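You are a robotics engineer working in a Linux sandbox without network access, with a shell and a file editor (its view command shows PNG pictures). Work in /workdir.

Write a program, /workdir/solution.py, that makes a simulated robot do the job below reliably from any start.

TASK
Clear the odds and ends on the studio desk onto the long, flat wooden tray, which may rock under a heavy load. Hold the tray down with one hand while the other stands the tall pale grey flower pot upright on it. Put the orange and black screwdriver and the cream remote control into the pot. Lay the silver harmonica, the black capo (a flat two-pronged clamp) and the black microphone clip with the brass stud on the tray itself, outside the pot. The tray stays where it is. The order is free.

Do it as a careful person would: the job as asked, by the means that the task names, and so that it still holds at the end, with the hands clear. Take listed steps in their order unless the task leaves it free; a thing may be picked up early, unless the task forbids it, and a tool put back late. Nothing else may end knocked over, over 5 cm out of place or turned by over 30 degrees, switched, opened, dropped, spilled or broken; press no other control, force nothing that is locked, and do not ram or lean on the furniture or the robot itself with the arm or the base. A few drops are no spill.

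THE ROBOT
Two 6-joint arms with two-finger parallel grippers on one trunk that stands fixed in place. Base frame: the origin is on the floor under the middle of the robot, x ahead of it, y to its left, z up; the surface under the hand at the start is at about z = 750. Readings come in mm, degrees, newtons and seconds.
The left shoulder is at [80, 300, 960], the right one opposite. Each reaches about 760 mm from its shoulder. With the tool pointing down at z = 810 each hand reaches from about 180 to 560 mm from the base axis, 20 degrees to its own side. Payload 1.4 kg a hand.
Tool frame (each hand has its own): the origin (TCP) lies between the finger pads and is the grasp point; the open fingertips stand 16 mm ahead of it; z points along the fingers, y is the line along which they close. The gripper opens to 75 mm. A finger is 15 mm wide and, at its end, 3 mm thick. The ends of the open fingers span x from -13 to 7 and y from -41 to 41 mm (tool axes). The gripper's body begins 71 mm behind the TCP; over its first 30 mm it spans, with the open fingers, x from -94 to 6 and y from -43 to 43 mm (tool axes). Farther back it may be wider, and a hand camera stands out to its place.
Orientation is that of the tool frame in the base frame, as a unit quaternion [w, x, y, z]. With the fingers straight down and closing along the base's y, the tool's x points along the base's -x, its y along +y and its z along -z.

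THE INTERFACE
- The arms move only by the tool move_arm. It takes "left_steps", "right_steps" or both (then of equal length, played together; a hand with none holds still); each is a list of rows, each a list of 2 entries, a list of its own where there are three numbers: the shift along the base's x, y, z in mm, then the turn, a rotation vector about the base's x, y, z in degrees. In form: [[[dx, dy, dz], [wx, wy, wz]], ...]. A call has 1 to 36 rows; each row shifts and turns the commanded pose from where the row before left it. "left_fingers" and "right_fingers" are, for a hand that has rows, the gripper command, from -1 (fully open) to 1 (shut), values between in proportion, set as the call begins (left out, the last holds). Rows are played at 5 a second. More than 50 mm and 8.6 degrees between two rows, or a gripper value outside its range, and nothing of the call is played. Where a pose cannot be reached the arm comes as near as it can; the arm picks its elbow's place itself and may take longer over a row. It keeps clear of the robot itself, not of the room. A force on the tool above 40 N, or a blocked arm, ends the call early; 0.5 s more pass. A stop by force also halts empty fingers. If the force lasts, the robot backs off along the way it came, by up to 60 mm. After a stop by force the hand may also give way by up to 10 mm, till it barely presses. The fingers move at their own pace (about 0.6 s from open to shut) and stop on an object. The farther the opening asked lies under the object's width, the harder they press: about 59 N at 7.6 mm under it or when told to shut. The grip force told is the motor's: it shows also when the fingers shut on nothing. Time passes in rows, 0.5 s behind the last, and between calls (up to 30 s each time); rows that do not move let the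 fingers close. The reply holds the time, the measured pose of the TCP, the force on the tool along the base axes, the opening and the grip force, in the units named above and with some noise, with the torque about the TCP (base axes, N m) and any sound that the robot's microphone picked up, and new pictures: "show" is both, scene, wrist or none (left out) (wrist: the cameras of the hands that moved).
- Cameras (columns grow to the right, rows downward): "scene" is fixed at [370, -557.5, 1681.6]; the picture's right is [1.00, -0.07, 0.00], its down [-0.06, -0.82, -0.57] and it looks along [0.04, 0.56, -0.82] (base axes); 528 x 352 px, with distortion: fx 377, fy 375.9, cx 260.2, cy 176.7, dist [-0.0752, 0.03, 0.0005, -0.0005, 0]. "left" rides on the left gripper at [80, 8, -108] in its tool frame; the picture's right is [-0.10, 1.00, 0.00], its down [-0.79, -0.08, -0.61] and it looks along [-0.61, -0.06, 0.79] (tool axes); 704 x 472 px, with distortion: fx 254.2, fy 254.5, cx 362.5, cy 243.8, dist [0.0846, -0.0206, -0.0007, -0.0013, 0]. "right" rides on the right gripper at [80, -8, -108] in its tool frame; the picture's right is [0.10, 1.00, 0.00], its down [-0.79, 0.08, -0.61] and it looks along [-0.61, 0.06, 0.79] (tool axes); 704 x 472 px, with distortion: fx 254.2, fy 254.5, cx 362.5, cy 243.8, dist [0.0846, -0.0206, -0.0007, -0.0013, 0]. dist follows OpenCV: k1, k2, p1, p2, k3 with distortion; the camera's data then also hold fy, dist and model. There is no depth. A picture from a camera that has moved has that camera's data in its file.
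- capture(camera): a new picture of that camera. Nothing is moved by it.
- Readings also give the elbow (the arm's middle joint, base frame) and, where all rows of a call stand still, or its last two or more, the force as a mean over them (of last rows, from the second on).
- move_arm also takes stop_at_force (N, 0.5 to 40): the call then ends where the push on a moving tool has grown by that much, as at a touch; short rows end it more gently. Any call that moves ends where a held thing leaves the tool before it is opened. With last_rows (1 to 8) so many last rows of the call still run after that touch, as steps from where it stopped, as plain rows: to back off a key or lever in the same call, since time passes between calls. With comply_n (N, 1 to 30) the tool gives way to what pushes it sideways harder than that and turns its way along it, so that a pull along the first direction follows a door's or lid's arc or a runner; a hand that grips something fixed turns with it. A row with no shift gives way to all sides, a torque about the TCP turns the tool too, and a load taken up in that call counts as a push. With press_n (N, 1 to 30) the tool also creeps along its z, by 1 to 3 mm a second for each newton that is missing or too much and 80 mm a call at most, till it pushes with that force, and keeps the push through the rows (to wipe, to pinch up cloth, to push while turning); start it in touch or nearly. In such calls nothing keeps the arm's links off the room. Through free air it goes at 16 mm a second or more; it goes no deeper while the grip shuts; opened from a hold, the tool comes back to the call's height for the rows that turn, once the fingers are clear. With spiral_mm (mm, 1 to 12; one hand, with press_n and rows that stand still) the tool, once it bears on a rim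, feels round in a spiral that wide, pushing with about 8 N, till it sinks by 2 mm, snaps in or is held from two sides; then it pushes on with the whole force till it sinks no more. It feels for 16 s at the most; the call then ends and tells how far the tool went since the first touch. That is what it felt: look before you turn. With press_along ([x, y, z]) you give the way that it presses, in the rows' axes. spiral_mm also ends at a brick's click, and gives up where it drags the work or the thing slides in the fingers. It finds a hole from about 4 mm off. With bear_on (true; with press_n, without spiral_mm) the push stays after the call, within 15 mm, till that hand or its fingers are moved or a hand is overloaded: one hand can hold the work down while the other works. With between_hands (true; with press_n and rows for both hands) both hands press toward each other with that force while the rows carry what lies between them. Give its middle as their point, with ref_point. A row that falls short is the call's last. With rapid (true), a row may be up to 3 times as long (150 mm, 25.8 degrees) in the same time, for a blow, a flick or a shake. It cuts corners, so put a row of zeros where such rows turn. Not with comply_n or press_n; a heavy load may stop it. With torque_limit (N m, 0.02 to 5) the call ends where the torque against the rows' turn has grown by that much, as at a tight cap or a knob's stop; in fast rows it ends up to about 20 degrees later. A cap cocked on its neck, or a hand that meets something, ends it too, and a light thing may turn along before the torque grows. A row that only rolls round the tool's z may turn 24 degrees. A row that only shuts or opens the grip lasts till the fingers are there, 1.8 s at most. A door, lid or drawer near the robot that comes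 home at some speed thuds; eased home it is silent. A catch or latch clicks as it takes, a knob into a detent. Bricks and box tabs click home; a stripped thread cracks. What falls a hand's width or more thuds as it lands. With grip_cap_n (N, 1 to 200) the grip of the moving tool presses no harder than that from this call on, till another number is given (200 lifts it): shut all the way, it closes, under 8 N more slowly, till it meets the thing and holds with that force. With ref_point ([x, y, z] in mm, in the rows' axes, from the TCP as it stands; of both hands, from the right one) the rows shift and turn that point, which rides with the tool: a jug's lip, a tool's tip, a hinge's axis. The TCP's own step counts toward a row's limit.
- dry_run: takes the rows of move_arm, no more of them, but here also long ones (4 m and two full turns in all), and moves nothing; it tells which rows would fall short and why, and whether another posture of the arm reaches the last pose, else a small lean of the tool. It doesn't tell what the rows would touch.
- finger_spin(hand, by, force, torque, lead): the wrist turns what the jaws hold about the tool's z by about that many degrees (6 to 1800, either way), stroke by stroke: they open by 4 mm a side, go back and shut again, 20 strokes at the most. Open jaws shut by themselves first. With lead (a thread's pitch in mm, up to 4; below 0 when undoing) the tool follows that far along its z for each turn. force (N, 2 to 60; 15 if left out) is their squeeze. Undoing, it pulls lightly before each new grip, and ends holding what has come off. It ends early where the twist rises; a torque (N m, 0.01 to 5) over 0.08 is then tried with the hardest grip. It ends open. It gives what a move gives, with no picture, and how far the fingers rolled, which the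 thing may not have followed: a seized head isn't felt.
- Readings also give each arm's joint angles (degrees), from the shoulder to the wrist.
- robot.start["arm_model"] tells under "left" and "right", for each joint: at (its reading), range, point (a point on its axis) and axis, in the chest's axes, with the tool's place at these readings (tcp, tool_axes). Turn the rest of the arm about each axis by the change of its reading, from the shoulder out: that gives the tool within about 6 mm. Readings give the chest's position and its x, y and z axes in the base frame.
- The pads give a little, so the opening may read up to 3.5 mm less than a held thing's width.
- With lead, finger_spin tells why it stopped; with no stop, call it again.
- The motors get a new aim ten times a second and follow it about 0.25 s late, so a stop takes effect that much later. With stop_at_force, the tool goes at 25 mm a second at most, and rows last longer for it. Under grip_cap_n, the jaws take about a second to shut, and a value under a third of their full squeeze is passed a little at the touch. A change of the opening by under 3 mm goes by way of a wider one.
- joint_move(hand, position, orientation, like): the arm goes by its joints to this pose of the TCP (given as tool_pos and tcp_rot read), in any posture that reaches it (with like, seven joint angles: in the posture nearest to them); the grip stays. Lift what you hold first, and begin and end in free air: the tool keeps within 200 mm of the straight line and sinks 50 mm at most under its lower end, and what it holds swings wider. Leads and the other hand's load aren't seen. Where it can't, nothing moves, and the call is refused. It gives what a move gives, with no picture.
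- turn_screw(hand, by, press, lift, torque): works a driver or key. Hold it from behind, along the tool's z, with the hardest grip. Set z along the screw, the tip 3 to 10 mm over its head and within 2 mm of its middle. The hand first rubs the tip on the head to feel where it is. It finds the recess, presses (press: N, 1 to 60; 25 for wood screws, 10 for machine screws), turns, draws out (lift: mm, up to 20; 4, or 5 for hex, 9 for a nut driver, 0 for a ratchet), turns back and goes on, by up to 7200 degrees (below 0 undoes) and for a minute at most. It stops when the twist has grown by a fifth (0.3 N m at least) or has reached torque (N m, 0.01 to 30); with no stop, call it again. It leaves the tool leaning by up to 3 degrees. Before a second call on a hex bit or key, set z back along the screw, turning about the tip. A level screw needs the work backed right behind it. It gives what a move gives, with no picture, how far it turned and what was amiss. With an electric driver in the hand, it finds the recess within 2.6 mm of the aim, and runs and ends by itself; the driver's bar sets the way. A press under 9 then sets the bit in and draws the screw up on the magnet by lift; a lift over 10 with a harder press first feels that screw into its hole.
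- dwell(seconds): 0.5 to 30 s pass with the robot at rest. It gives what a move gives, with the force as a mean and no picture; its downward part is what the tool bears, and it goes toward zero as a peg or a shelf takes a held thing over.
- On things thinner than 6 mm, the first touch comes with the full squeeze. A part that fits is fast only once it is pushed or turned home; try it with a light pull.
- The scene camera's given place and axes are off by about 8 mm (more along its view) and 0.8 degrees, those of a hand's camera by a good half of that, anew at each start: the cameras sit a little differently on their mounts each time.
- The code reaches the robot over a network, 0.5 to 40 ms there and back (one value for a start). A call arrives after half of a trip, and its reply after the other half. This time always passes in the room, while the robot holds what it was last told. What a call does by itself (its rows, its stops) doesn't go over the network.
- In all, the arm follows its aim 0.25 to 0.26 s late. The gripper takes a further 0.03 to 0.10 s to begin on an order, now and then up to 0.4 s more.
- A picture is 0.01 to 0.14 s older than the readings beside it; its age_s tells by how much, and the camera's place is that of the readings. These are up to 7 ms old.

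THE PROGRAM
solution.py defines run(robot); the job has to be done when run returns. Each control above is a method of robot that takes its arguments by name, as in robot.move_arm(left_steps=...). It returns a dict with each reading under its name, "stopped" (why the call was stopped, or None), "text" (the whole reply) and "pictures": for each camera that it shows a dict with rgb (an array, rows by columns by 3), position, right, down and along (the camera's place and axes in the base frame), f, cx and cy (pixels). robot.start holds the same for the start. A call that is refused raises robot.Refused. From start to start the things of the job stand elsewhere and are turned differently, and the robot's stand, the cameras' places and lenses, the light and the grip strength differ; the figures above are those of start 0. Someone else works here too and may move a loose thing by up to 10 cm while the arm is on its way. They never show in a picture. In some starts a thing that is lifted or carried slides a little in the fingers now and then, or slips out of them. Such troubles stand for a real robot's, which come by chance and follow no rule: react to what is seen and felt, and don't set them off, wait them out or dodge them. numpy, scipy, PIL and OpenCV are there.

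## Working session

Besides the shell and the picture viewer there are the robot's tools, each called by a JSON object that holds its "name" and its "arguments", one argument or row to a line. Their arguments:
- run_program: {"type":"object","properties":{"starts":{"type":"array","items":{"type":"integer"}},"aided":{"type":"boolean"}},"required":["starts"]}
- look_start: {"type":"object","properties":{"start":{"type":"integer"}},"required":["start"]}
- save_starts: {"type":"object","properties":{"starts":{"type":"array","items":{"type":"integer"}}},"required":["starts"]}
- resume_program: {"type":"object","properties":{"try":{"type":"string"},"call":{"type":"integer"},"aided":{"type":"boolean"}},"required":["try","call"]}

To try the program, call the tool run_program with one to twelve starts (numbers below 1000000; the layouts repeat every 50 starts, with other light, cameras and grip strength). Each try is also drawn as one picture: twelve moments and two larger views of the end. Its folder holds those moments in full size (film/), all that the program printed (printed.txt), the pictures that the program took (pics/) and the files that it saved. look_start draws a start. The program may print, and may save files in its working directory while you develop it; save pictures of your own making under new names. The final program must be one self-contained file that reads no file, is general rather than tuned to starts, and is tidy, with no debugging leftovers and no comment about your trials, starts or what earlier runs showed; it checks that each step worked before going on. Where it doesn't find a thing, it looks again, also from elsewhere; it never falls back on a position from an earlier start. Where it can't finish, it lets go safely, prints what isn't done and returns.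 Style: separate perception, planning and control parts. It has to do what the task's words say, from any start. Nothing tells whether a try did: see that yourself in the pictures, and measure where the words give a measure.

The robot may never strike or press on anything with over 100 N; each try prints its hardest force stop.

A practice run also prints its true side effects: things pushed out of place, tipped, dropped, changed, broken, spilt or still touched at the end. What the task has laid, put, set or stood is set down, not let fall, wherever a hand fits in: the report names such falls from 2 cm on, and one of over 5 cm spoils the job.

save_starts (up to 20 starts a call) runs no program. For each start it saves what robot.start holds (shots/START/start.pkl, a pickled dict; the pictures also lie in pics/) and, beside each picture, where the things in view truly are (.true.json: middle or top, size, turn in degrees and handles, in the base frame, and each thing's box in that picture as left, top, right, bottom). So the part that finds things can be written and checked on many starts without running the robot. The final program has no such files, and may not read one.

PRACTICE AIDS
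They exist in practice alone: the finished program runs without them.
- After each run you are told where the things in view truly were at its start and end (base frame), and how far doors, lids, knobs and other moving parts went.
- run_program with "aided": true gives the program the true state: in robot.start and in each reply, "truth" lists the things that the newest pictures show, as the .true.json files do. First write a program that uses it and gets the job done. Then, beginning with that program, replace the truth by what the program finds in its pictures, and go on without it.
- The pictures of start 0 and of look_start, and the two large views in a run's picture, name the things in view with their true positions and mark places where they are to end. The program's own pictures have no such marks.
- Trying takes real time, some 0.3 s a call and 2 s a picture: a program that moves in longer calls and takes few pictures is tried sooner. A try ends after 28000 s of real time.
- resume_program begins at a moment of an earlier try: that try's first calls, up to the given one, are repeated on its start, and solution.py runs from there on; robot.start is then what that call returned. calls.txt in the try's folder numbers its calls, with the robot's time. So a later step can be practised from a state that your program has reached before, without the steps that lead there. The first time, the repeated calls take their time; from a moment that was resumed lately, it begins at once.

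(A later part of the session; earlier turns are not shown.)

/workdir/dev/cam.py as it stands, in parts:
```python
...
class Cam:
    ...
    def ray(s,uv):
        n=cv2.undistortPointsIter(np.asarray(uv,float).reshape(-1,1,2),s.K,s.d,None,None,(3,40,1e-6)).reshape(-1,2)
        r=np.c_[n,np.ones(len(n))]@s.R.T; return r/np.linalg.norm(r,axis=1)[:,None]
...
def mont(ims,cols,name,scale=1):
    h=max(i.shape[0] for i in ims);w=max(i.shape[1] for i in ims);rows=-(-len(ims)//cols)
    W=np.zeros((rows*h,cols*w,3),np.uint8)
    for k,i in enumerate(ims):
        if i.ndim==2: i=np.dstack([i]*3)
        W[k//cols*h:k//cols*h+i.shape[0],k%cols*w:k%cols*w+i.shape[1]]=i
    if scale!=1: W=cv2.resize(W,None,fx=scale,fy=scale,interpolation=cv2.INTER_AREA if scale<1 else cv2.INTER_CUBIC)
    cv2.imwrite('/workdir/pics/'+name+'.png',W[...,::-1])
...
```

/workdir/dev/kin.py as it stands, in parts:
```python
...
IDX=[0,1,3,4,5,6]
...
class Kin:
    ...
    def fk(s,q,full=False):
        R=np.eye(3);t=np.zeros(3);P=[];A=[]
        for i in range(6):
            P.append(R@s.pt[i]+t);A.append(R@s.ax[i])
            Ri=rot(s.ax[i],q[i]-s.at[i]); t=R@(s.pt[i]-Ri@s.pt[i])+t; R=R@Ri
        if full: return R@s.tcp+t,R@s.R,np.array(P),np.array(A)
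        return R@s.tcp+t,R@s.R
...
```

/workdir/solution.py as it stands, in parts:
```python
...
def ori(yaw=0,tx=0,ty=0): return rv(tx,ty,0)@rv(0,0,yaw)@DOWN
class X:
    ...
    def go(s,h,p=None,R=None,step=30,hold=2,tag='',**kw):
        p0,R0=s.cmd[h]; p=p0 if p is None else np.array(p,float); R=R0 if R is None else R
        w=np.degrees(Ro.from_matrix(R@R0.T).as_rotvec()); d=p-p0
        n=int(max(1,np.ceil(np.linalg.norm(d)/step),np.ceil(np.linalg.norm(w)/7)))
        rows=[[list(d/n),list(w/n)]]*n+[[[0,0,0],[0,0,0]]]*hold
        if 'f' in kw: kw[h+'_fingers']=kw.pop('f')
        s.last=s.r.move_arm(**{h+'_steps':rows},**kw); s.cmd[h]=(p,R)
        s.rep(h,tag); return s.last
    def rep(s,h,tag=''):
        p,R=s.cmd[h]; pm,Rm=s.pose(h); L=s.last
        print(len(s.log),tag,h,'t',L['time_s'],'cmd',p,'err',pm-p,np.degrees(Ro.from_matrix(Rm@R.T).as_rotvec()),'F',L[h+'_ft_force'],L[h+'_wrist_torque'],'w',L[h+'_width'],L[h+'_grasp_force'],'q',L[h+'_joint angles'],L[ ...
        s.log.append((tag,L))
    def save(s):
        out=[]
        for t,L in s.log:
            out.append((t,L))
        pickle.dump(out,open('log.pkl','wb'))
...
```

View /workdir/pics/b.png

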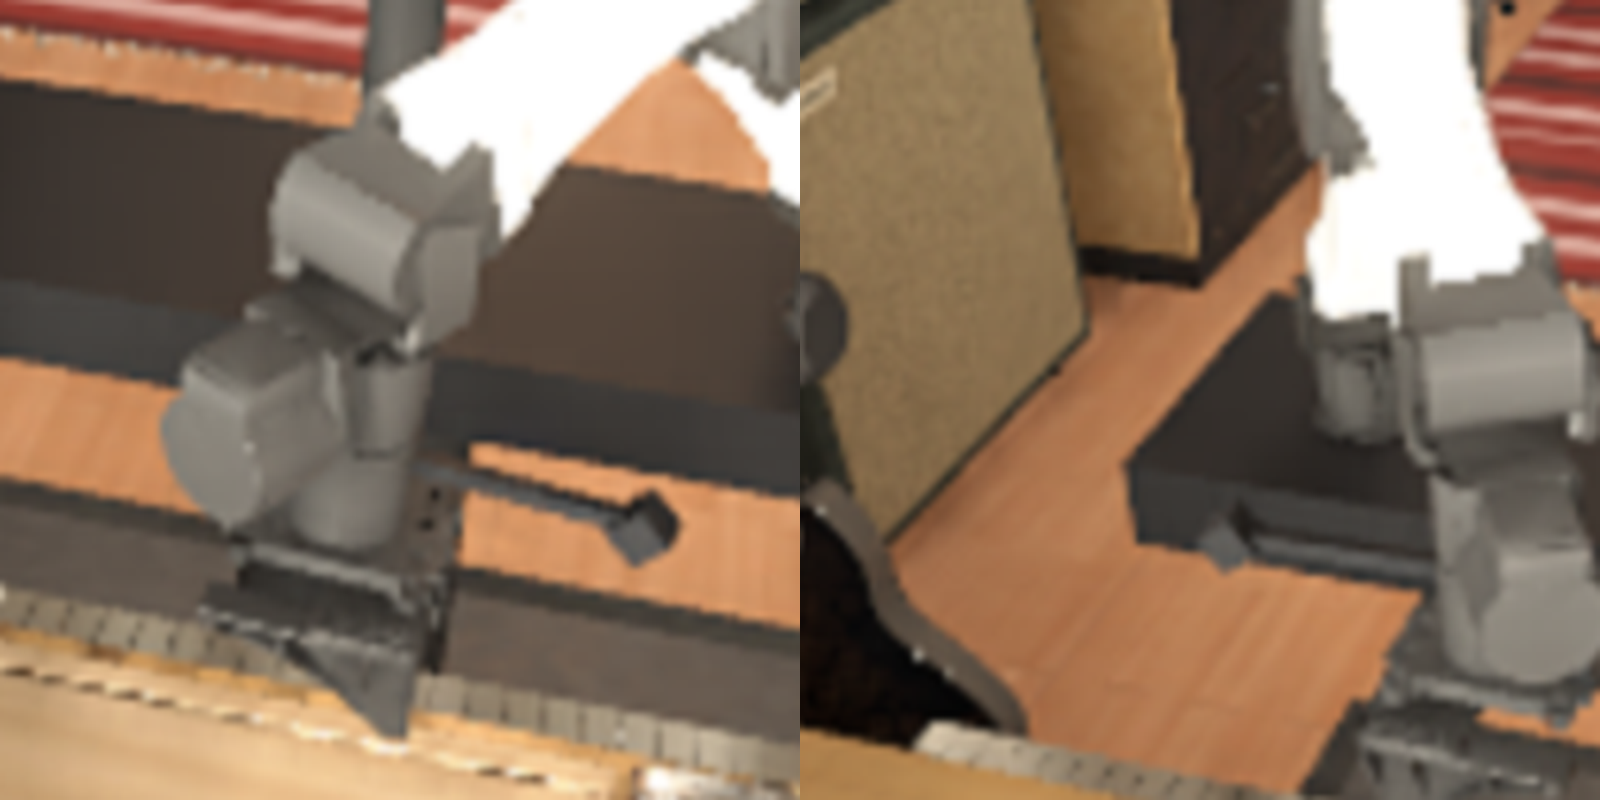

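```bash
cd /workdir; cat > dev/ba.py <<'E'
from cam import *
import sys
from scipy.optimize import least_squares
from scipy.sparse import lil_matrix
def gmask():
    m=np.full((472,704),255,np.uint8)
    cv2.fillPoly(m,[np.array([(275,195),(315,195),(315,325),(405,325),(405,195),(445,195),(575,335),(575,380),(520,472),(190,472),(125,380),(125,335)])],0); return m
def ba(cams):
    sift=cv2.SIFT_create(contrastThreshold=0.015)
    F=[]
    for c in cams:
        k,d=sift.detectAndCompute(cv2.cvtColor(c.rgb,cv2.COLOR_RGB2GRAY),gmask()); uv=np.array([q.pt for q in k])
        d=np.sqrt(d/d.sum(1)[:,None]); F.append((uv,d,c.ray(uv)))
    par={}
    def fd(a):
        while par.setdefault(a,a)!=a: a=par[a]
        return a
    for i in range(len(cams)):
        for j in range(i):
            (u1,d1,r1),(u2,d2,r2)=F[i],F[j]
            P=cams[i].pos+r1*((770-cams[i].pos[2])/np.minimum(r1[:,2],-.1))[:,None]
            e=P-cams[j].pos;e/=np.linalg.norm(e,axis=1)[:,None]
            ok=(e@r2.T>np.cos(.25))&(P[:,0:1]>370)
            D=np.sqrt(np.maximum(2-2*d1@d2.T,0)); D[~ok]=1.0
            o=np.argsort(D,1)[:,:2]; a=np.arange(len(D))
            g=(D[a,o[:,0]]<.75*D[a,o[:,1]])&(D[a,o[:,0]]<.45)&(D.argmin(0)[o[:,0]]==a)
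            a,b=a[g],o[g,0]
            if len(a)<15: continue
            n1=r1[a]@cams[i].R;n2=r2[b]@cams[j].R
            E,m=cv2.findEssentialMat(n1[:,:2]/n1[:,2:],n2[:,:2]/n2[:,2:],np.eye(3),cv2.RANSAC,.999,1.5/254)
            m=m.ravel()>0
            if m.sum()<12: continue
            for p,q in zip(a[m],b[m]): par[fd((i,p))]=fd((j,q))
    tr={}
    for k in list(par): tr.setdefault(fd(k),[]).append(k)
    tr=[t for t in tr.values() if len(t)>=3 and len(set(a for a,_ in t))==len(t)]
    ci=np.array([a for t in tr for a,_ in t]);pi=np.array([k for k,t in enumerate(tr) for _ in t])
    obs=np.array([F[a][2][b]@cams[a].R for t in tr for a,b in t])
    P=np.array([np.mean([cams[a].pos+F[a][2][b]*(770-cams[a].pos[2])/min(F[a][2][b][2],-.3) for a,b in t],0) for t in tr])
    n=len(cams);p0=np.array([c.pos for c in cams]);R0=np.array([c.R for c in cams])
    p=p0.copy();R=R0.copy()
    def sk(v):
        Z=np.zeros(len(v));return np.stack([Z,-v[:,2],v[:,1],v[:,2],Z,-v[:,0],-v[:,1],v[:,0],Z],1).reshape(-1,3,3)
    for it in range(40):
        e=P[pi]-p[ci];d=np.linalg.norm(e,axis=1);e/=d[:,None];o=np.einsum('nij,nj->ni',R[ci],obs)
        r=(e-o)*300;rn=np.linalg.norm(r,axis=1);sc=max(.6,10*.7**it);w=1/(1+(rn/sc)**2)/.5**2
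        JP=(np.eye(3)-e[:,:,None]*e[:,None])/d[:,None,None]*300;JC=np.concatenate([-JP,sk(o)*300],2)
        U=np.zeros((n,6,6));np.add.at(U,ci,np.einsum('nki,nkj,n->nij',JC,JC,w));gc=np.zeros((n,6));np.add.at(gc,ci,np.einsum('nki,nk,n->ni',JC,r,w))
        V=np.zeros((len(P),3,3))+np.eye(3)*1e-3;np.add.at(V,pi,np.einsum('nki,nkj,n->nij',JP,JP,w));gp=np.zeros((len(P),3));np.add.at(gp,pi,np.einsum('nki,nk,n->ni',JP,r,w))
        W=np.zeros((n,6,len(P),3));W[ci,:,pi,:]=np.einsum('nki,nkj,n->nij',JC,JP,w)
        pr=np.r_[[1/8.**2]*3,[1/.05**2]*3];x=np.c_[p-p0,Ro.from_matrix(R@R0.transpose(0,2,1)).as_rotvec()]
        U+=np.diag(pr);gc+=x*pr
        Vi=np.linalg.inv(V);WV=np.einsum('aipk,pkl->aipl',W,Vi).reshape(6*n,-1);W=W.reshape(6*n,-1)
        S=-WV@W.T
        for a in range(n): S[6*a:6*a+6,6*a:6*a+6]+=U[a]
        dc=np.linalg.solve(S,-gc.ravel()+WV@gp.ravel());dp=np.einsum('pkl,pl->pk',Vi,-gp-(W.T@dc).reshape(-1,3))
        dc=dc.reshape(n,6);p+=dc[:,:3];R=Ro.from_rotvec(dc[:,3:]).as_matrix()@R;P+=dp
    print('tracks',len(P),'med',np.median(rn),np.bincount(ci[rn<1.5],minlength=n))
    good=np.bincount(pi,rn<1.2)>=3
    return p,R,P[good]
if __name__=='__main__':
    L=pickle.load(open(sys.argv[1]+'/log.pkl','rb'))
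    V=[(h,l[1]) for l in L for h in l[1]['pictures'] if h!='scene']
    cams=[Cam(l['pictures'][h]) for h,l in V]
    p,R,P=ba(cams)
    for (h,l),c,a,b in zip(V,cams,p,R):
        t=np.array(l[h+'_tool_pos'])
        print(h[0],t,a-c.pos,np.degrees(Ro.from_matrix(b@c.R.T).as_rotvec()),'tcp',a+b@c.R.T@(t-c.pos)-t)
    pickle.dump((V,p,R,P),open(sys.argv[1]+'/ba.pkl','wb'))
E
time python3 dev/ba.py runs/003_start3
```

```text
tracks 997 med 0.22989011998463235 [158 102 129 308 207   9   1   1  25  28 120  63 280  70 120 223 348 197  21   4  31 356 309 202 215  60]
r [ 397.4 -300.5  884.5] [ 5.32 -1.83 -2.79] [ 1.62  0.22 -0.39] tcp [ 4.98  0.67 -2.83]
l [396.6 298.  885.1] [-3.47  4.75  1.02] [-2.49 -1.83 -1.72] tcp [-0.44 -2.31  4.17]
l [380.1 250.9 945. ] [-2.18  4.11  0.13] [-2.6  -1.43 -1.49] tcp [ 0.2  -2.85  2.66]
l [398.8  99.1 951.9] [-1.07  4.81  1.08] [-2.75 -0.28 -1.54] tcp [-0.9  -2.48  2.11]
l [399.5   0.5 903.8] [-0.33  5.92  1.36] [-2.66  0.3  -1.51] tcp [-1.24 -1.18  1.55]
l [448.   98.5 893.6] [ 6.55  0.08 -0.67] [-2.33  0.44 -1.77] tcp [ 3.74 -5.79  1.56]
l [449.6 101.7 895.8] [-0.9  -4.82  0.88] [-2.66  0.26 -1.31] tcp [-3.26 -9.55  4.74]
l [449.  149.3 845.9] [-1.75 -5.98  2.49] [-3.11  0.12 -1.9 ] tcp [ -4.7  -11.38   6.99]
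l [448.7  99.1 895.1] [-11.46   1.62   2.84] [-2.16 -1.24 -1.79] tcp [-7.63 -4.46  2.44]
l [448.2 100.1 894.5] [-14.41  -2.7    7.74] [-2.47 -1.06 -1.4 ] tcp [-10.57  -7.97   4.92]
l [499.3 102.2 903.6] [-2.6   6.4   2.97] [-1.89 -0.18 -1.92] tcp [-2.7   0.14  3.64]
l [398.9 150.3 845.6] [-3.68  4.21  6.42] [-1.76 -0.15 -2.18] tcp [-3.93 -2.31  7.08]
l [401.4 102.5 950.7] [-0.81  5.06  0.9 ] [-2.62 -0.35 -1.46] tcp [-0.47 -1.88  1.96]
l [477.9 261.4 842.4] [-5.82  7.41  0.13] [-2.61 -1.95 -1.9 ] tcp [-2.59 -0.12  3.41]
l [382.3 301.7 946.9] [-1.72  2.89  1.2 ] [-2.24 -1.64 -1.7 ] tcp [ 0.99 -3.68  3.96]
r [ 379.6 -300.3  944.7] [ 5.77 -2.19 -4.63] [ 1.66  0.14 -0.41] tcp [ 5.58  0.4  -4.53]
r [ 399.2 -148.6  982.2] [ 5.81 -4.69 -2.48] [ 0.95  0.52 -0.45] tcp [ 4.91 -3.51 -3.05]
r [397.9 -48.8 922.1] [ 6.2  -7.08 -2.24] [ 0.54  0.64 -0.41] tcp [ 5.04 -6.61 -3.04]
r [ 429.1 -117.8  915.1] [-0.24  5.95 -5.3 ] [-0.35 -0.12 -0.59] tcp [ 0.61  4.76 -5.56]
r [ 428.8 -120.5  915.9] [ 0.3  -0.73 -1.98] [-0.35  0.64  0.18] tcp [-1.16 -1.42 -2.36]
r [ 399.2 -148.3  896.5] [ 4.01 -6.3  -0.09] [ 0.7   0.62 -0.44] tcp [ 2.27 -5.24 -1.34]
r [ 400.1 -150.7  980.5] [ 5.82 -5.26 -2.86] [ 0.84  0.48 -0.53] tcp [ 4.99 -4.41 -3.42]
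r [ 400.9 -196.4 1017.2] [ 4.12 -2.67 -2.67] [1.15 0.7  0.06] tcp [ 3.07 -0.86 -3.77]
r [ 497.  -186.8 1021.8] [ 2.44 -3.21 -1.45] [1.19 0.84 0.26] tcp [ 1.45 -1.33 -2.98]
r [ 382.5 -300.3  946.8] [ 5.65 -1.36 -4.45] [ 1.52  0.2  -0.19] tcp [ 5.3   1.26 -4.5 ]
r [ 373.3 -306.9  834.3] [ 5.7   0.3  -1.74] [ 1.53  0.2  -0.2 ] tcp [ 5.35  2.88 -1.8 ]
real	0m12.468s
user	0m23.190s
sys	0m0.465s
```

```bash
cd /workdir; cat > dev/fit.py <<'E'
from cam import *
from kin import *
import sys
from scipy.optimize import least_squares
V,p,R,P=pickle.load(open(sys.argv[1]+'/ba.pkl','rb'))
K={h:Kin(V[0][1]['arm_model'][h]) for h in ['left','right']}
bad=[5,6,7,8,9,18,19]
use=[i for i in range(len(V)) if i not in bad]
def model(x,h,l):
    k=0 if h=='left' else 1; y=x[7+16*k:7+16*k+16]
    q=np.array(l[h+'_joint angles'])[IDX]; t,Rt,Pj,A=K[h].fk(q,True)
    c=Cam(l['pictures'][h])
    ms=[(1.4,(Pj[1]+Pj[2])/2,1),(1.0,(Pj[2]+Pj[3])/2,2),(.45,Pj[4],3),(.4,Pj[5],4),(.5,t+Rt@[-44,0,-90],5)]
    tau=np.array([sum(A[j]@np.cross(m[1]-Pj[j],[0,0,-9.8e-3*m[0]]) for m in ms if m[2]>=j) for j in range(6)])
    dq=np.radians(y[:6]+np.r_[0,y[12:16],0]*tau)
    w=A.T@dq; d=(np.cross(A,c.pos-Pj).T@dq)
    return c.pos+d+Rt@y[6:9],Ro.from_rotvec(w+Rt@np.radians(y[9:12])).as_matrix()@c.R
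def res(x,show=False):
    G=Ro.from_rotvec(np.radians(x[3:6])).as_matrix();r=[]
    for i in use:
        a,b=model(x,*V[i]); pt=G@(p[i]-[450,0,750])*(1+x[6]/100)+[450,0,750]+x[:3]
        e=np.r_[a-pt,np.degrees(Ro.from_matrix(b@(G@R[i]).T).as_rotvec())]; r+=list(e/[.5,.5,.5,.1,.1,.1])
        if show: print(V[i][0][0],V[i][1][V[i][0]+'_tool_pos'],e)
    return np.r_[r,x[7:]/np.tile([2]*6+[3]*3+[.3]*3+[.3]*4,2)]
o=least_squares(res,np.zeros(39),loss='soft_l1');res(o.x,True);print(o.x[:7]);print(o.x[7:].reshape(2,-1))
E
python3 dev/fit.py runs/003_start3
```

```text
r [397.4, -300.5, 884.5] [ 0.11  0.68  0.15 -0.07 -0.02  0.02]
l [396.6, 298.0, 885.1] [ 0.24  0.07 -0.07  0.04  0.03  0.19]
l [380.1, 250.9, 945.0] [ 0.02 -0.26  0.5  -0.04  0.02 -0.01]
l [398.8, 99.1, 951.9] [ 0.15 -0.4  -0.17  0.02  0.01 -0.01]
l [399.5, 0.5, 903.8] [ 0.22  0.2  -0.23  0.01  0.01 -0.04]
l [499.3, 102.2, 903.6] [-1.4   0.73  0.16  0.01 -0.15 -0.19]
l [398.9, 150.3, 845.6] [ 0.11  0.02 -0.52  0.13 -0.16 -0.04]
l [401.4, 102.5, 950.7] [-0.22 -0.6   0.09 -0.11  0.07 -0.09]
l [477.9, 261.4, 842.4] [ 1.34 -0.38  1.13  0.08  0.44  0.35]
l [382.3, 301.7, 946.9] [-1.22  1.21 -0.85 -0.2  -0.14  0.17]
r [379.6, -300.3, 944.7] [ 0.02  0.68  0.97 -0.11  0.02  0.03]
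r [399.2, -148.6, 982.2] [-0.14  0.19 -0.3   0.06  0.02  0.08]
r [397.9, -48.8, 922.1] [-0.2   0.96  0.63  0.11  0.02  0.04]
r [399.2, -148.3, 896.5] [-0.21 -0.2  -0.37  0.    0.01  0.07]
r [400.1, -150.7, 980.5] [-0.15  0.75  0.13  0.17  0.06  0.17]
r [400.9, -196.4, 1017.2] [ 0.45 -1.49 -0.34 -0.02 -0.07 -0.13]
r [497.0, -186.8, 1021.8] [ 0.47 -1.19 -1.55 -0.11  0.03 -0.12]
r [382.5, -300.3, 946.8] [ 0.05 -0.22  0.83  0.02 -0.03 -0.18]
r [373.3, -306.9, 834.3] [-0.21 -1.   -0.05  0.04 -0.02 -0.15]
[ 2.74 -7.92 -6.13 -0.38  0.62 -1.9   1.6 ]
[[ 0.55  1.07 -0.43 -2.15 -2.99 -2.88 -3.12  7.23 -6.84 -0.13  0.22 -0.02  0.01  0.    0.41  0.07]
 [-1.97 -0.06  0.66  0.31 -1.09  0.28 -1.19 -0.87 -0.07 -0.07 -0.41  0.03  0.05 -0.05  0.75  0.08]]
```

```bash
cd /workdir; cat dev/common.txt > solution.py; cat >> solution.py <<'E'
def both(x,tl,tr,tag='',**kw):
    D={};n=1
    for h,(p,R) in (('left',tl),('right',tr)):
        p0,R0=x.cmd[h];p=np.array(p,float);D[h]=(p-p0,np.degrees(Ro.from_matrix(R@R0.T).as_rotvec()));x.cmd[h]=(p,R)
        n=int(max(n,np.ceil(np.linalg.norm(D[h][0])/30),np.ceil(np.linalg.norm(D[h][1])/7)))
    x.last=x.r.move_arm(**{h+'_steps':[[list(d/n),list(w/n)]]*n+[[[0,0,0],[0,0,0]]]*2 for h,(d,w) in D.items()},**kw)
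    x.rep('left',tag); x.log.pop(); x.rep('right',tag)
S=[((370,310,975),(0,0,0)),((440,330,985),(-50,-10,-10)),((530,280,990),(0,0,-25)),((520,130,990),(-25,-10,-25)),((470,140,990),(45,0,-15)),((390,130,985),(0,0,-8))]
def run(robot):
    x=X(robot);T={t['name']:t for t in robot.start['truth']}
    try:
        for i in range(6):
            p,a=S[i];q,b=S[(0,5,4,3,2,1)[i]]
            both(x,(p,ori(*a)),((q[0],-q[1],q[2]),ori(-b[0],-b[1],b[2])),'survey',show='wrist')
        c=np.array(T['keyboard tray']['centre'])
        x.go('right',(380,-330,930),ori())
        r=np.array(T['remote control']['centre'])
        x.go('right',r+[0,-20,65],ori(90,15,0),show='wrist',tag='remote')
        x.go('right',r+[0,-40,90],ori(-80,30,0),show='wrist',tag='remote')
        x.go('right',(380,-300,900),ori())
        x.go('right',(min(c[0]-30,440),c[1]-170,830),ori(0,0,-15),show='wrist',tag='fing')
        for f in (-.4,.2,1): x.go('right',f=f,hold=4,show='wrist',tag='fing')
        x.go('right',(380,-330,930),ori(),f=-1)
        for n,o,d in [('capo',ori(-10,-20,-35),(-30,40,60)),('cross screwdriver',ori(80,-20,-20),(-20,60,65)),('microphone clip',ori(0,0,-25),(-20,0,65)),('harmonica',ori(-80,0,0),(0,0,60))]:
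            x.go('left',np.array(T[n]['centre'])+d,o,show='wrist',tag=n)
        x.go('left',(min(c[0],450),c[1]+170,830),ori(0,0,-10),show='wrist',tag='fing')
        for f in (-.4,.2,1): x.go('left',f=f,hold=4,show='wrist',tag='fing')
        p=x.cmd['left'][0]
        x.go('left',p-[0,0,35])
        x.go('left',p-[0,0,75],step=2,stop_at_force=6,tag='touch');print(x.last['text'])
        x.go('left',tag='still')
        x.go('left',p,tag='up')
        x.go('left',(380,330,930),ori(),f=-1,show='scene')
    finally: x.save()
E
cat > dev/v4.py <<'E'
from cam import *
V,p,R,P=pickle.load(open('runs/003_start3/ba.pkl','rb'))
x=[ 2.74,-7.92,-6.13,-0.38,0.62,-1.9,1.6]
P=(P-[450,0,750])@Ro.from_rotvec(np.radians(x[3:6])).as_matrix().T*1.016+[450,0,750]+x[:3]
im=np.zeros((1100,1900,3),np.uint8);done=set()
for q in P:
    k=(int(q[0]//12),int(q[1]//22))
    if k in done: continue
    done.add(k)
    cv2.putText(im,f'{q[2]-750:.0f}',(int(950+1.4*q[1]),int(1.6*(q[0]-250))),0,.4,(255,255,255) if q[2]<790 else (255,255,0),1,cv2.LINE_AA)
for X in range(300,950,100): cv2.putText(im,f'x{X}',(0,int(1.6*(X-250))),0,.5,(0,255,0))
for Y in range(-600,650,100): cv2.putText(im,f'y{Y}',(int(950+1.4*Y),15),0,.5,(0,255,0))
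mont([im],1,'a',.8)
E
python3 dev/v4.py
```

```text
(no output)
```

View /workdir/pics/a.png

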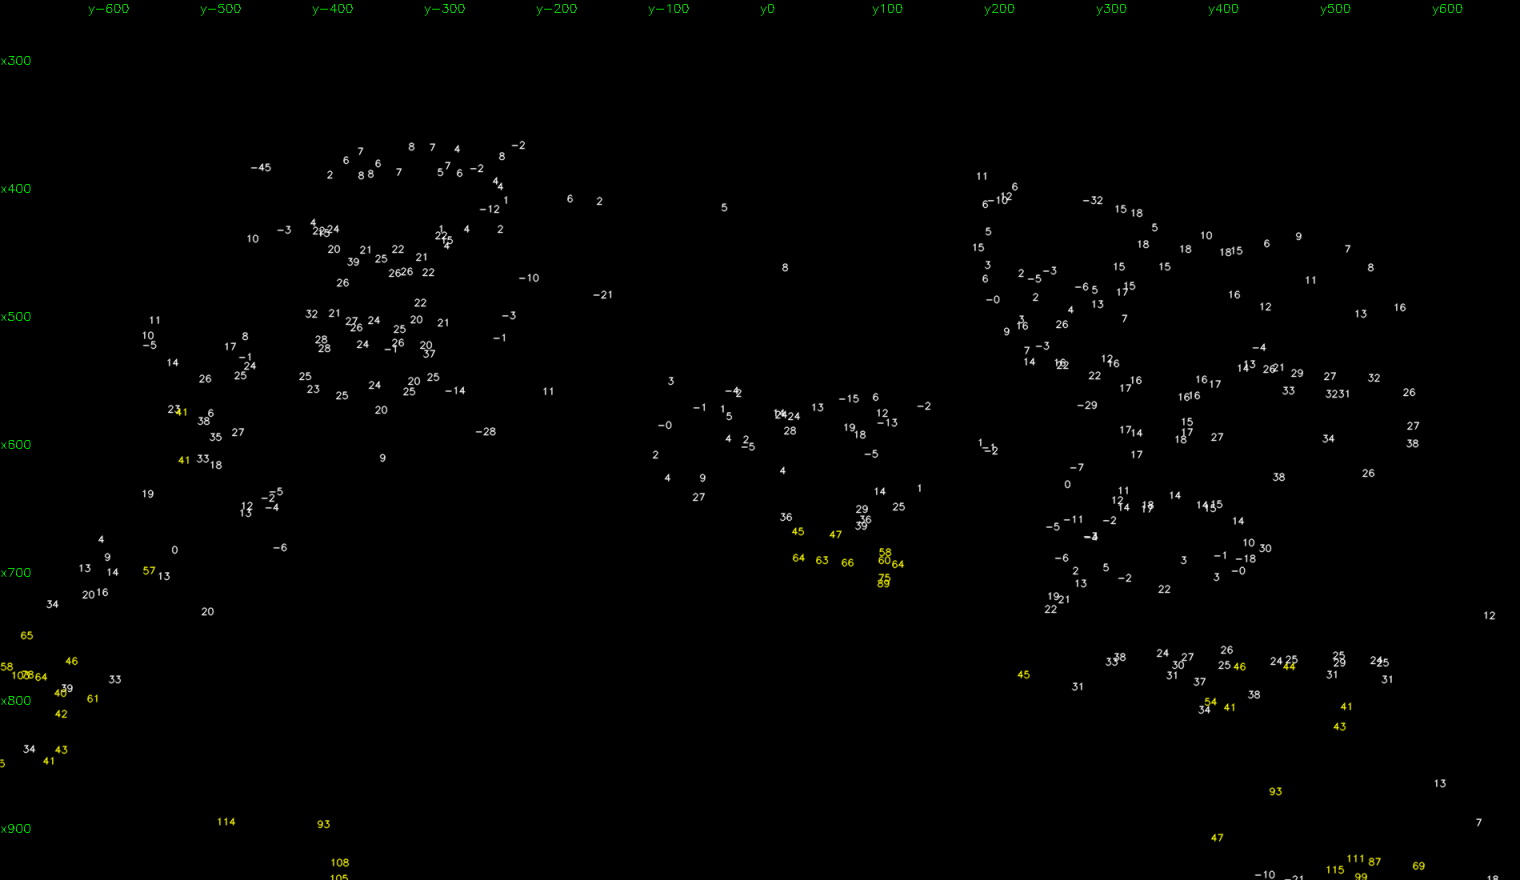

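{"name": "run_program", "arguments": {
  "starts": [4,9,8],
  "aided": true
}}

```text
start 4: the program ran to its end; ended at 73 s after 28 calls; force stops 0; side effects: none; picture: runs/004_start4/film.png
truly, at the start (base frame, mm): capo middle [624.0, 2.0, 756.0], turned -90.0 degrees; keyboard tray middle [500.0, 40.0, 757.0], turned -90.0 degrees; flower pot middle [670.0, -120.0, 843.0], turned -90.0 degrees; cross screwdriver middle [630.0, 150.0, 765.0], turned -90.0 degrees; remote control middle [450.0, -255.0, 755.0], turned 4.0 degrees; harmonica middle [448.0, 293.0, 760.0], turned 178.0 degrees; microphone clip middle [550.0, 302.0, 765.0], turned -90.0 degrees; fifth c mini keyboard key middle [481.0, 370.0, 767.0], turned to -0.0 degrees (shut 0.0, open 3.0); play key middle [521.0, -301.0, 779.0], slid to -0.0 (shut 0.0, open 3.0); record key middle [521.0, -329.0, 779.0], slid to -0.0 (shut 0.0, open 3.0); stop key middle [521.0, -273.0, 779.0], slid to -0.0 (shut 0.0, open 3.0); fourth b mini keyboard key middle [479.0, 388.0, 767.0], turned to -0.0 degrees (shut 0.0, open 3.0); fourth a mini keyboard key middle [476.0, 407.0, 767.0], turned to -0.0 degrees (shut 0.0, open 3.0); fourth a sharp mini keyboard key middle [498.0, 397.0, 773.0], turned to -0.0 degrees (shut 0.0, open 3.0); fourth g mini keyboard key middle [476.0, 425.0, 767.0], turned to -0.0 degrees (shut 0.0, open 3.0); fourth g sharp mini keyboard key middle [499.0, 415.0, 773.0], turned to -0.0 degrees (shut 0.0, open 3.0)
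truly, at the end (base frame, mm): capo middle [624.0, 2.0, 756.0], turned -90.0 degrees; keyboard tray middle [499.0, 40.0, 757.0], turned -90.0 degrees; flower pot middle [670.0, -120.0, 843.0], turned -90.0 degrees; cross screwdriver middle [630.0, 150.0, 765.0], turned -90.0 degrees; remote control middle [426.0, -313.0, 755.0], turned 1.0 degrees; harmonica middle [448.0, 293.0, 760.0], turned 178.0 degrees; microphone clip middle [550.0, 302.0, 765.0], turned -90.0 degrees; record key middle [521.0, -329.0, 779.0], slid to -0.0 (shut 0.0, open 3.0); play key middle [521.0, -301.0, 779.0], slid to -0.0 (shut 0.0, open 3.0); fifth c mini keyboard key middle [481.0, 370.0, 767.0], turned to -0.0 degrees (shut 0.0, open 3.0); stop key middle [521.0, -273.0, 779.0], slid to -0.0 (shut 0.0, open 3.0); fourth b mini keyboard key middle [479.0, 388.0, 767.0], turned to -0.0 degrees (shut 0.0, open 3.0); fourth a mini keyboard key middle [476.0, 407.0, 767.0], turned to -0.0 degrees (shut 0.0, open 3.0); fourth a sharp mini keyboard key middle [498.0, 397.0, 773.0], turned to -0.0 degrees (shut 0.0, open 3.0); fourth g mini keyboard key middle [476.0, 425.0, 767.0], turned to -0.0 degrees (shut 0.0, open 3.0); fourth g sharp mini keyboard key middle [499.0, 415.0, 773.0], turned to -0.0 degrees (shut 0.0, open 3.0)
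truly, parts that move: fifth c mini keyboard key turns from 0 (shut) to 3 (open) degrees: -0 at the start, -0 to -0 on the way, -0 at the end; play key slides from 0 (shut) to 3 (open) mm: -0 at the start, -0 to -0 on the way, -0 at the end; record key slides from 0 (shut) to 3 (open) mm: -0 at the start, -0 to -0 on the way, -0 at the end; stop key slides from 0 (shut) to 3 (open) mm: -0 at the start, -0 to -0 on the way, -0 at the end; fourth b mini keyboard key turns from 0 (shut) to 3 (open) degrees: -0 at the start, -0 to -0 on the way, -0 at the end; fourth a mini keyboard key turns from 0 (shut) to 3 (open) degrees: -0 at the start, -0 to -0 on the way, -0 at the end; fourth a sharp mini keyboard key turns from 0 (shut) to 3 (open) degrees: -0 at the start, -0 to -0 on the way, -0 at the end; fourth g mini keyboard key turns from 0 (shut) to 3 (open) degrees: -0 at the start, -0 to -0 on the way, -0 at the end
.] err [-1.5  1.5 -5. ] [-0.1  0.9 -0.1] F [5.0, -0.3, -0.7] [-0.01, 0.0, -0.03] w 52.9 0.0 q [12.3, 35.8, 0.0, 92.6, 42.7, 91.8, 12.0] None
22 fing left t 60.9 cmd [450. 210. 830.] err [-1.2  1.4 -4.8] [-0.1  0.9 -0.1] F [4.6, -1.1, -1.2] [-0.01, 0.03, -0.04] w 29.7 0.2 q [12.3, 35.7, 0.0, 92.6, 42.7, 91.8, 12.0] None
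23 fing left t 62.6 cmd [450. 210. 830.] err [-1.6  1.4 -4.6] [-0.1  0.8 -0.1] F [4.8, -1.6, -1.3] [0.04, 0.06, -0.04] w 0.2 41.3 q [12.3, 35.5, 0.0, 92.9, 42.6, 91.8, 12.0] None
24  left t 63.9 cmd [450. 210. 795.] err [2.5 0.4 5.2] [-0.6 -0.8 -0. ] F [0.1, -0.2, 1.8] [0.02, 0.04, 0.0] w 0.2 41.9 q [12.3, 37.6, 0.0, 95.8, 36.0, 91.8, 12.1] None
25 touch left t 68.1 cmd [450. 210. 755.] err [ 0.4  0.6 21. ] [-0.3 -0.1 -0. ] F [-2.3, 1.9, 0.6] [-0.02, 0.02, -0.02] w 0.2 41.5 q [12.3, 40.6, 0.0, 96.9, 32.6, 91.8, 12.1] stopped in row 18 (left hand): the force on the tool changed by as much as was asked; the commanded pose now lies on the row's line, as far along as the tool got
time_s: 68.1
left_tool_pos: [450.4, 210.6, 776.0]
left_tcp_rot: [0.088, 0.0, 0.996, -0.003]
left_ft_force: [-2.3, 1.9, 0.6]
left_wrist_torque: [-0.02, 0.02, -0.02]
left_width: 0.2
left_grasp_force: 41.5
left_joint angles: [12.3, 40.6, 0.0, 96.9, 32.6, 91.8, 12.1]
left_elbow: [246.0, 259.1, 1159.1]
right_tool_pos: [380.1, -330.6, 924.1]
right_tcp_rot: [-0.003, 0.002, 1.0, -0.003]
right_ft_force: [-0.2, 0.4, 0.2]
right_wrist_torque: [0.02, 0.0, -0.04]
right_width: 75.0
right_grasp_force: 0.0
right_joint angles: [-4.6, 21.8, 0.0, 91.4, 67.2, 90.4, -4.5]
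right_elbow: [176.1, -310.7, 1204.5]
left joints allow a turn about the tool's z of: [130.0, -110.0]
chest position: [0.0, 0.0, 960.1]
chest axes: [[1.0, 0.0, 0.0], [0.0, 1.0, 0.0], [0.0, 0.0, 1.0]]
hardest press of base, trunk or arm so far: 33 N
stopped in row 18 (left hand): the force on the tool changed by as much as was asked; the commanded pose now lies on the row's line, as far along as the tool got
26 still left t 69.2 cmd [450. 210. 755.] err [ 0.3  0.3 20.6] [-0.3 -0.1 -0.1] F [0.9, 0.8, 0.5] [0.04, 0.02, -0.04] w 0.2 41.3 q [12.3, 40.6, 0.0, 97.0, 32.4, 91.8, 12.1] None
27 up left t 70.7 cmd [450. 210. 830.] err [-2.9  1.3 12.5] [-0.2  0.6 -0.1] F [1.0, 0.6, -2.3] [0.01, -0.04, -0.04] w 0.2 41.9 q [12.3, 33.8, 0.0, 91.6, 45.4, 91.8, 12.0] None
28  left t 72.8 cmd [380. 330. 930.] err [-0.6  1.  13.7] [0.2 1.1 0. ] F [0.3, -0.8, -1.9] [0.05, -0.05, 0.01] w 74.7 0.0 q [-4.7, 21.8, 0.0, 87.0, 72.3, 90.3, -4.7] None

start 9: the program ran to its end; ended at 70 s after 28 calls; force stops 0; side effects: none; picture: runs/004_start9/film.png
truly, at the start (base frame, mm): capo middle [524.0, -48.0, 756.0], turned -90.0 degrees; keyboard tray middle [400.0, -10.0, 757.0], turned -90.0 degrees; flower pot middle [570.0, -170.0, 843.0], turned -90.0 degrees; cross screwdriver middle [528.0, 144.0, 765.0], turned 89.0 degrees; remote control middle [335.0, -315.0, 755.0], turned 0.0 degrees; harmonica middle [335.0, 269.0, 760.0], turned -90.0 degrees; microphone clip middle [450.0, 252.0, 765.0], turned -90.0 degrees; stop key middle [421.0, -323.0, 779.0], slid to -0.0 (shut 0.0, open 3.0); play key middle [421.0, -351.0, 779.0], slid to -0.0 (shut 0.0, open 3.0); fourth a sharp mini keyboard key middle [398.0, 347.0, 773.0], turned to -0.0 degrees (shut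 0.0, open 3.0); fifth c mini keyboard key middle [381.0, 320.0, 767.0], turned to -0.0 degrees (shut 0.0, open 3.0); fourth b mini keyboard key middle [379.0, 338.0, 767.0], turned to -0.0 degrees (shut 0.0, open 3.0); fourth g sharp mini keyboard key middle [399.0, 365.0, 773.0], turned to -0.0 degrees (shut 0.0, open 3.0); solo key middle [472.0, -323.0, 779.0], slid to -0.0 (shut 0.0, open 3.0); fourth a mini keyboard key middle [376.0, 357.0, 767.0], turned to -0.0 degrees (shut 0.0, open 3.0); record key middle [421.0, -379.0, 779.0], slid to -0.0 (shut 0.0, open 3.0)
truly, at the end (base frame, mm): capo middle [524.0, -48.0, 756.0], turned -90.0 degrees; keyboard tray middle [400.0, -10.0, 757.0], turned -90.0 degrees; flower pot middle [570.0, -170.0, 843.0], turned -90.0 degrees; cross screwdriver middle [528.0, 144.0, 765.0], turned 89.0 degrees; remote control middle [335.0, -315.0, 755.0], turned 0.0 degrees; harmonica middle [335.0, 269.0, 760.0], turned -90.0 degrees; microphone clip middle [450.0, 252.0, 765.0], turned -90.0 degrees; stop key middle [421.0, -323.0, 779.0], slid to -0.0 (shut 0.0, open 3.0); play key middle [421.0, -351.0, 779.0], slid to -0.0 (shut 0.0, open 3.0); fourth a sharp mini keyboard key middle [398.0, 347.0, 773.0], turned to -0.0 degrees (shut 0.0, open 3.0); solo key middle [472.0, -323.0, 779.0], slid to -0.0 (shut 0.0, open 3.0); fourth g sharp mini keyboard key middle [399.0, 365.0, 773.0], turned to -0.0 degrees (shut 0.0, open 3.0); record key middle [421.0, -379.0, 779.0], slid to -0.0 (shut 0.0, open 3.0); transport controller master fader middle [493.0, -291.0, 784.0], slid to 67.5 (shut 0.0, open 90.0); fifth c mini keyboard key middle [381.0, 320.0, 767.0], turned to -0.0 degrees (shut 0.0, open 3.0); fourth b mini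 keyboard key middle [379.0, 338.0, 767.0], turned to -0.0 degrees (shut 0.0, open 3.0)
truly, parts that move: stop key slides from 0 (shut) to 3 (open) mm: -0 at the start, -0 to -0 on the way, -0 at the end; play key slides from 0 (shut) to 3 (open) mm: -0 at the start, -0 to -0 on the way, -0 at the end; fourth a sharp mini keyboard key turns from 0 (shut) to 3 (open) degrees: -0 at the start, -0 to -0 on the way, -0 at the end; fifth c mini keyboard key turns from 0 (shut) to 3 (open) degrees: -0 at the start, -0 to -0 on the way, -0 at the end; fourth b mini keyboard key turns from 0 (shut) to 3 (open) degrees: -0 at the start, -0 to -0 on the way, -0 at the end; fourth g sharp mini keyboard key turns from 0 (shut) to 3 (open) degrees: -0 at the start, -0 to -0 on the way, -0 at the end; solo key slides from 0 (shut) to 3 (open) mm: -0 at the start, -0 to -0 on the way, -0 at the end; fourth a mini keyboard key turns from 0 (shut) to 3 (open) degrees: -0 at the start, -0 to -0 on the way, -0 at the end
 0.   0.2] F [-2.7, 1.9, -0.3] [-0.08, 0.03, -0.04] w 53.2 0.2 q [21.3, 29.2, 0.0, 102.2, 39.1, 93.5, 21.2] None
22 fing left t 58.5 cmd [400. 160. 830.] err [ 3.9 -0.1 -1.1] [-0.2 -0.1  0.6] F [-1.1, 0.6, 0.2] [-0.05, 0.03, -0.08] w 30.0 0.0 q [21.3, 29.2, 0.0, 102.2, 39.1, 93.6, 21.6] None
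23 fing left t 60.3 cmd [400. 160. 830.] err [ 4.3 -0.1 -1.3] [-0.2  0.   0.6] F [-2.8, 0.8, 0.6] [0.01, -0.02, 0.01] w 0.0 46.2 q [21.2, 29.3, 0.0, 102.1, 39.2, 93.5, 21.5] None
24  left t 61.6 cmd [400. 160. 795.] err [ 5.4 -1.2  0.9] [-0.2 -0.1  0.6] F [-0.2, 0.0, 2.8] [0.05, 0.04, -0.03] w 0.0 46.0 q [21.3, 33.1, 0.0, 104.5, 32.9, 93.5, 21.6] None
25 touch left t 65.4 cmd [400. 160. 755.] err [ 5.6 -1.1 20.5] [-0.2  0.1  0.7] F [4.7, -2.8, 1.8] [0.09, 0.08, -0.01] w 0.0 46.2 q [21.3, 35.9, 0.0, 105.5, 29.3, 93.5, 21.6] stopped in row 17 (left hand): the force on the tool changed by as much as was asked; the commanded pose now lies on the row's line, as far along as the tool got
time_s: 65.4
left_tool_pos: [405.6, 158.9, 775.5]
left_tcp_rot: [0.086, -0.006, 0.996, -0.001]
left_ft_force: [4.7, -2.8, 1.8]
left_wrist_torque: [0.09, 0.08, -0.01]
left_width: 0.0
left_grasp_force: 46.2
left_joint angles: [21.3, 35.9, 0.0, 105.5, 29.3, 93.5, 21.6]
left_elbow: [224.3, 239.7, 1171.9]
right_tool_pos: [381.2, -288.3, 929.2]
right_tcp_rot: [-0.008, -0.496, 0.865, -0.08]
right_ft_force: [-0.2, 0.9, 0.2]
right_wrist_torque: [0.0, 0.01, -0.03]
right_width: 75.0
right_grasp_force: 0.0
right_joint angles: [12.5, 15.6, 0.0, 99.7, 62.7, 99.0, -47.4]
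right_elbow: [145.4, -278.5, 1215.2]
left joints allow a turn about the tool's z of: [140.0, -100.0]
chest position: [0.1, 0.0, 959.8]
chest axes: [[1.0, 0.0, 0.0], [0.0, 1.0, 0.0], [0.0, 0.0, 1.0]]
hardest press of base, trunk or arm so far: 36 N
stops so far: 1
stopped in row 17 (left hand): the force on the tool changed by as much as was asked; the commanded pose now lies on the row's line, as far along as the tool got
26 still left t 66.5 cmd [400. 160. 755.] err [ 5.2 -1.3 20.3] [-0.2  0.   0.6] F [0.8, 0.5, 0.3] [-0.07, -0.01, 0.0] w 0.0 46.3 q [21.4, 35.8, 0.0, 105.6, 29.2, 93.6, 21.7] None
27 up left t 68.0 cmd [400. 160. 830.] err [ 0.1  1.2 14.1] [0.2 0.9 0.5] F [-0.2, 0.3, -1.9] [0.02, -0.03, 0.01] w 0.0 46.2 q [21.3, 27.9, 0.0, 100.5, 43.3, 93.5, 21.5] None
28  left t 70.3 cmd [380. 330. 930.] err [ 2.6  0.9 19.2] [0.5 0.2 0.7] F [-1.7, -0.5, -0.7] [0.04, -0.03, 0.03] w 75.0 0.1 q [-4.7, 21.6, 0.0, 85.9, 72.7, 90.4, -4.0] None

start 8: the program ran to its end; ended at 71 s after 28 calls; force stops 0; side effects: none; picture: runs/004_start8/film.png
truly, at the start (base frame, mm): capo middle [574.0, -98.0, 756.0], turned -90.0 degrees; keyboard tray middle [450.0, -60.0, 757.0], turned -90.0 degrees; flower pot middle [620.0, -220.0, 843.0], turned -90.0 degrees; cross screwdriver middle [580.0, 50.0, 765.0], turned -90.0 degrees; remote control middle [379.0, -391.0, 755.0], turned 153.0 degrees; harmonica middle [385.0, 219.0, 760.0], turned -90.0 degrees; microphone clip middle [606.0, 211.0, 765.0], turned 143.0 degrees; fourth a mini keyboard key middle [426.0, 307.0, 767.0], turned to -0.0 degrees (shut 0.0, open 3.0); fourth b mini keyboard key middle [429.0, 288.0, 767.0], turned to -0.0 degrees (shut 0.0, open 3.0); fourth a sharp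 mini keyboard key middle [448.0, 297.0, 773.0], turned to -0.0 degrees (shut 0.0, open 3.0); fourth g mini keyboard key middle [426.0, 325.0, 767.0], turned to -0.0 degrees (shut 0.0, open 3.0); fourth g sharp mini keyboard key middle [449.0, 315.0, 773.0], turned to -0.0 degrees (shut 0.0, open 3.0); fifth c mini keyboard key middle [431.0, 270.0, 767.0], turned to -0.0 degrees (shut 0.0, open 3.0); fourth f sharp mini keyboard key middle [450.0, 333.0, 773.0], turned to -0.0 degrees (shut 0.0, open 3.0); fourth f mini keyboard key middle [431.0, 344.0, 767.0], turned to -0.0 degrees (shut 0.0, open 3.0); fourth e mini keyboard key middle [431.0, 359.0, 767.0], turned to -0.0 degrees (shut 0.0, open 3.0)
truly, at the end (base frame, mm): capo middle [574.0, -98.0, 756.0], turned -90.0 degrees; keyboard tray middle [450.0, -60.0, 757.0], turned -90.0 degrees; flower pot middle [620.0, -220.0, 843.0], turned -90.0 degrees; cross screwdriver middle [580.0, 50.0, 765.0], turned -90.0 degrees; remote control middle [379.0, -391.0, 755.0], turned 153.0 degrees; harmonica middle [385.0, 219.0, 760.0], turned -90.0 degrees; microphone clip middle [606.0, 211.0, 765.0], turned 143.0 degrees; fourth g mini keyboard key middle [426.0, 325.0, 767.0], turned to -0.0 degrees (shut 0.0, open 3.0); fourth f mini keyboard key middle [431.0, 344.0, 767.0], turned to -0.0 degrees (shut 0.0, open 3.0); fourth f sharp mini keyboard key middle [450.0, 333.0, 773.0], turned to -0.0 degrees (shut 0.0, open 3.0); fourth a mini keyboard key middle [426.0, 307.0, 767.0], turned to -0.0 degrees (shut 0.0, open 3.0); fourth g sharp mini keyboard key middle [449.0, 315.0, 773.0], turned to -0.0 degrees (shut 0.0, open 3.0); fourth e mini keyboard key middle [431.0, 359.0, 767.0], turned to -0.0 degrees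 (shut 0.0, open 3.0); fourth a sharp mini keyboard key middle [448.0, 297.0, 773.0], turned to -0.0 degrees (shut 0.0, open 3.0); fourth d sharp mini keyboard key middle [451.0, 369.0, 773.0], turned to -0.0 degrees (shut 0.0, open 3.0); fourth d mini keyboard key middle [428.0, 379.0, 767.0], turned to -0.0 degrees (shut 0.0, open 3.0)
truly, parts that move: fourth a mini keyboard key turns from 0 (shut) to 3 (open) degrees: -0 at the start, -0 to -0 on the way, -0 at the end; fourth b mini keyboard key turns from 0 (shut) to 3 (open) degrees: -0 at the start, -0 to -0 on the way, -0 at the end; fourth a sharp mini keyboard key turns from 0 (shut) to 3 (open) degrees: -0 at the start, -0 to -0 on the way, -0 at the end; fourth g mini keyboard key turns from 0 (shut) to 3 (open) degrees: -0 at the start, -0 to -0 on the way, -0 at the end; fourth g sharp mini keyboard key turns from 0 (shut) to 3 (open) degrees: -0 at the start, -0 to -0 on the way, -0 at the end; fifth c mini keyboard key turns from 0 (shut) to 3 (open) degrees: -0 at the start, -0 to -0 on the way, -0 at the end; fourth f sharp mini keyboard key turns from 0 (shut) to 3 (open) degrees: -0 at the start, -0 to -0 on the way, -0 at the end; fourth f mini keyboard key turns from 0 (shut) to 3 (open) degrees: -0 at the start, -0 to -0 on the way, -0 at the end
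[-0.4 -0.1  0.3] F [-4.9, 2.5, 0.1] [-0.03, 0.01, -0.02] w 53.0 0.1 q [24.7, 41.9, 0.0, 80.6, 48.2, 93.9, 24.8] None
22 fing left t 58.1 cmd [450. 110. 830.] err [3.4 1.5 0.5] [-0.4 -0.4  0.3] F [1.8, -0.4, 0.9] [-0.01, 0.03, -0.05] w 29.9 0.0 q [24.7, 41.9, 0.0, 80.7, 47.7, 94.0, 24.8] None
23 fing left t 59.9 cmd [450. 110. 830.] err [3.5 1.7 0.4] [-0.5 -0.4  0.4] F [0.9, -0.1, 0.8] [-0.02, 0.01, -0.04] w 0.0 43.4 q [24.7, 41.9, 0.0, 80.7, 47.7, 94.0, 24.8] None
24  left t 61.2 cmd [450. 110. 795.] err [4.  1.1 3.7] [-0.5 -0.4  0.4] F [0.1, -0.1, 1.8] [0.03, 0.06, -0.03] w 0.0 43.1 q [24.7, 44.7, 0.0, 83.6, 42.0, 94.0, 24.8] None
25 touch left t 65.8 cmd [450. 110. 755.] err [ 3.2  1.4 17.7] [-0.4 -0.4  0.3] F [-2.6, 1.2, -0.1] [0.02, -0.04, -0.03] w 0.0 43.2 q [24.7, 47.4, 0.0, 85.2, 37.9, 94.0, 24.8] stopped in row 20 (left hand): the force on the tool changed by as much as was asked; the commanded pose now lies on the row's line, as far along as the tool got
time_s: 65.8
left_tool_pos: [453.2, 111.4, 772.7]
left_tcp_rot: [0.091, -0.003, 0.996, -0.003]
left_ft_force: [-2.6, 1.2, -0.1]
left_wrist_torque: [0.02, -0.04, -0.03]
left_width: 0.0
left_grasp_force: 43.2
left_joint angles: [24.7, 47.4, 0.0, 85.2, 37.9, 94.0, 24.8]
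left_elbow: [256.2, 209.7, 1138.5]
right_tool_pos: [387.8, -284.1, 927.7]
right_tcp_rot: [-0.013, -0.664, 0.741, -0.099]
right_ft_force: [0.4, 0.2, -0.6]
right_wrist_torque: [-0.02, 0.03, -0.03]
right_width: 75.0
right_grasp_force: 0.1
right_joint angles: [15.4, 12.3, 0.0, 105.2, 58.7, 100.9, -68.7]
right_elbow: [135.2, -280.6, 1219.3]
left joints allow a turn about the tool's z of: [150.0, -90.0]
chest position: [0.0, -0.2, 960.0]
chest axes: [[1.0, 0.0, 0.0], [0.0, 1.0, 0.0], [0.0, 0.0, 1.0]]
hardest press of base, trunk or arm so far: 42 N
stops so far: 1
stopped in row 20 (left hand): the force on the tool changed by as much as was asked; the commanded pose now lies on the row's line, as far along as the tool got
26 still left t 66.9 cmd [450. 110. 755.] err [ 3.   1.2 17.7] [-0.3 -0.6  0.3] F [-0.9, 0.3, 0.2] [-0.07, -0.05, -0.01] w 0.0 43.2 q [24.8, 47.3, 0.0, 85.2, 37.8, 94.2, 24.8] None
27 up left t 68.5 cmd [450. 110. 830.] err [ 0.   2.9 10.9] [0.3 0.7 0.4] F [-0.2, 0.2, -1.6] [-0.01, 0.01, 0.03] w 0.0 43.4 q [24.8, 41.7, 0.0, 78.7, 51.4, 94.2, 24.8] None
28  left t 71.2 cmd [380. 330. 930.] err [ 1.1  2.5 11. ] [0.3 0.6 0.5] F [-0.4, 0.4, -1.5] [0.05, -0.04, 0.05] w 74.7 0.0 q [-4.9, 21.7, 0.0, 87.6, 71.3, 90.4, -4.5] None
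```

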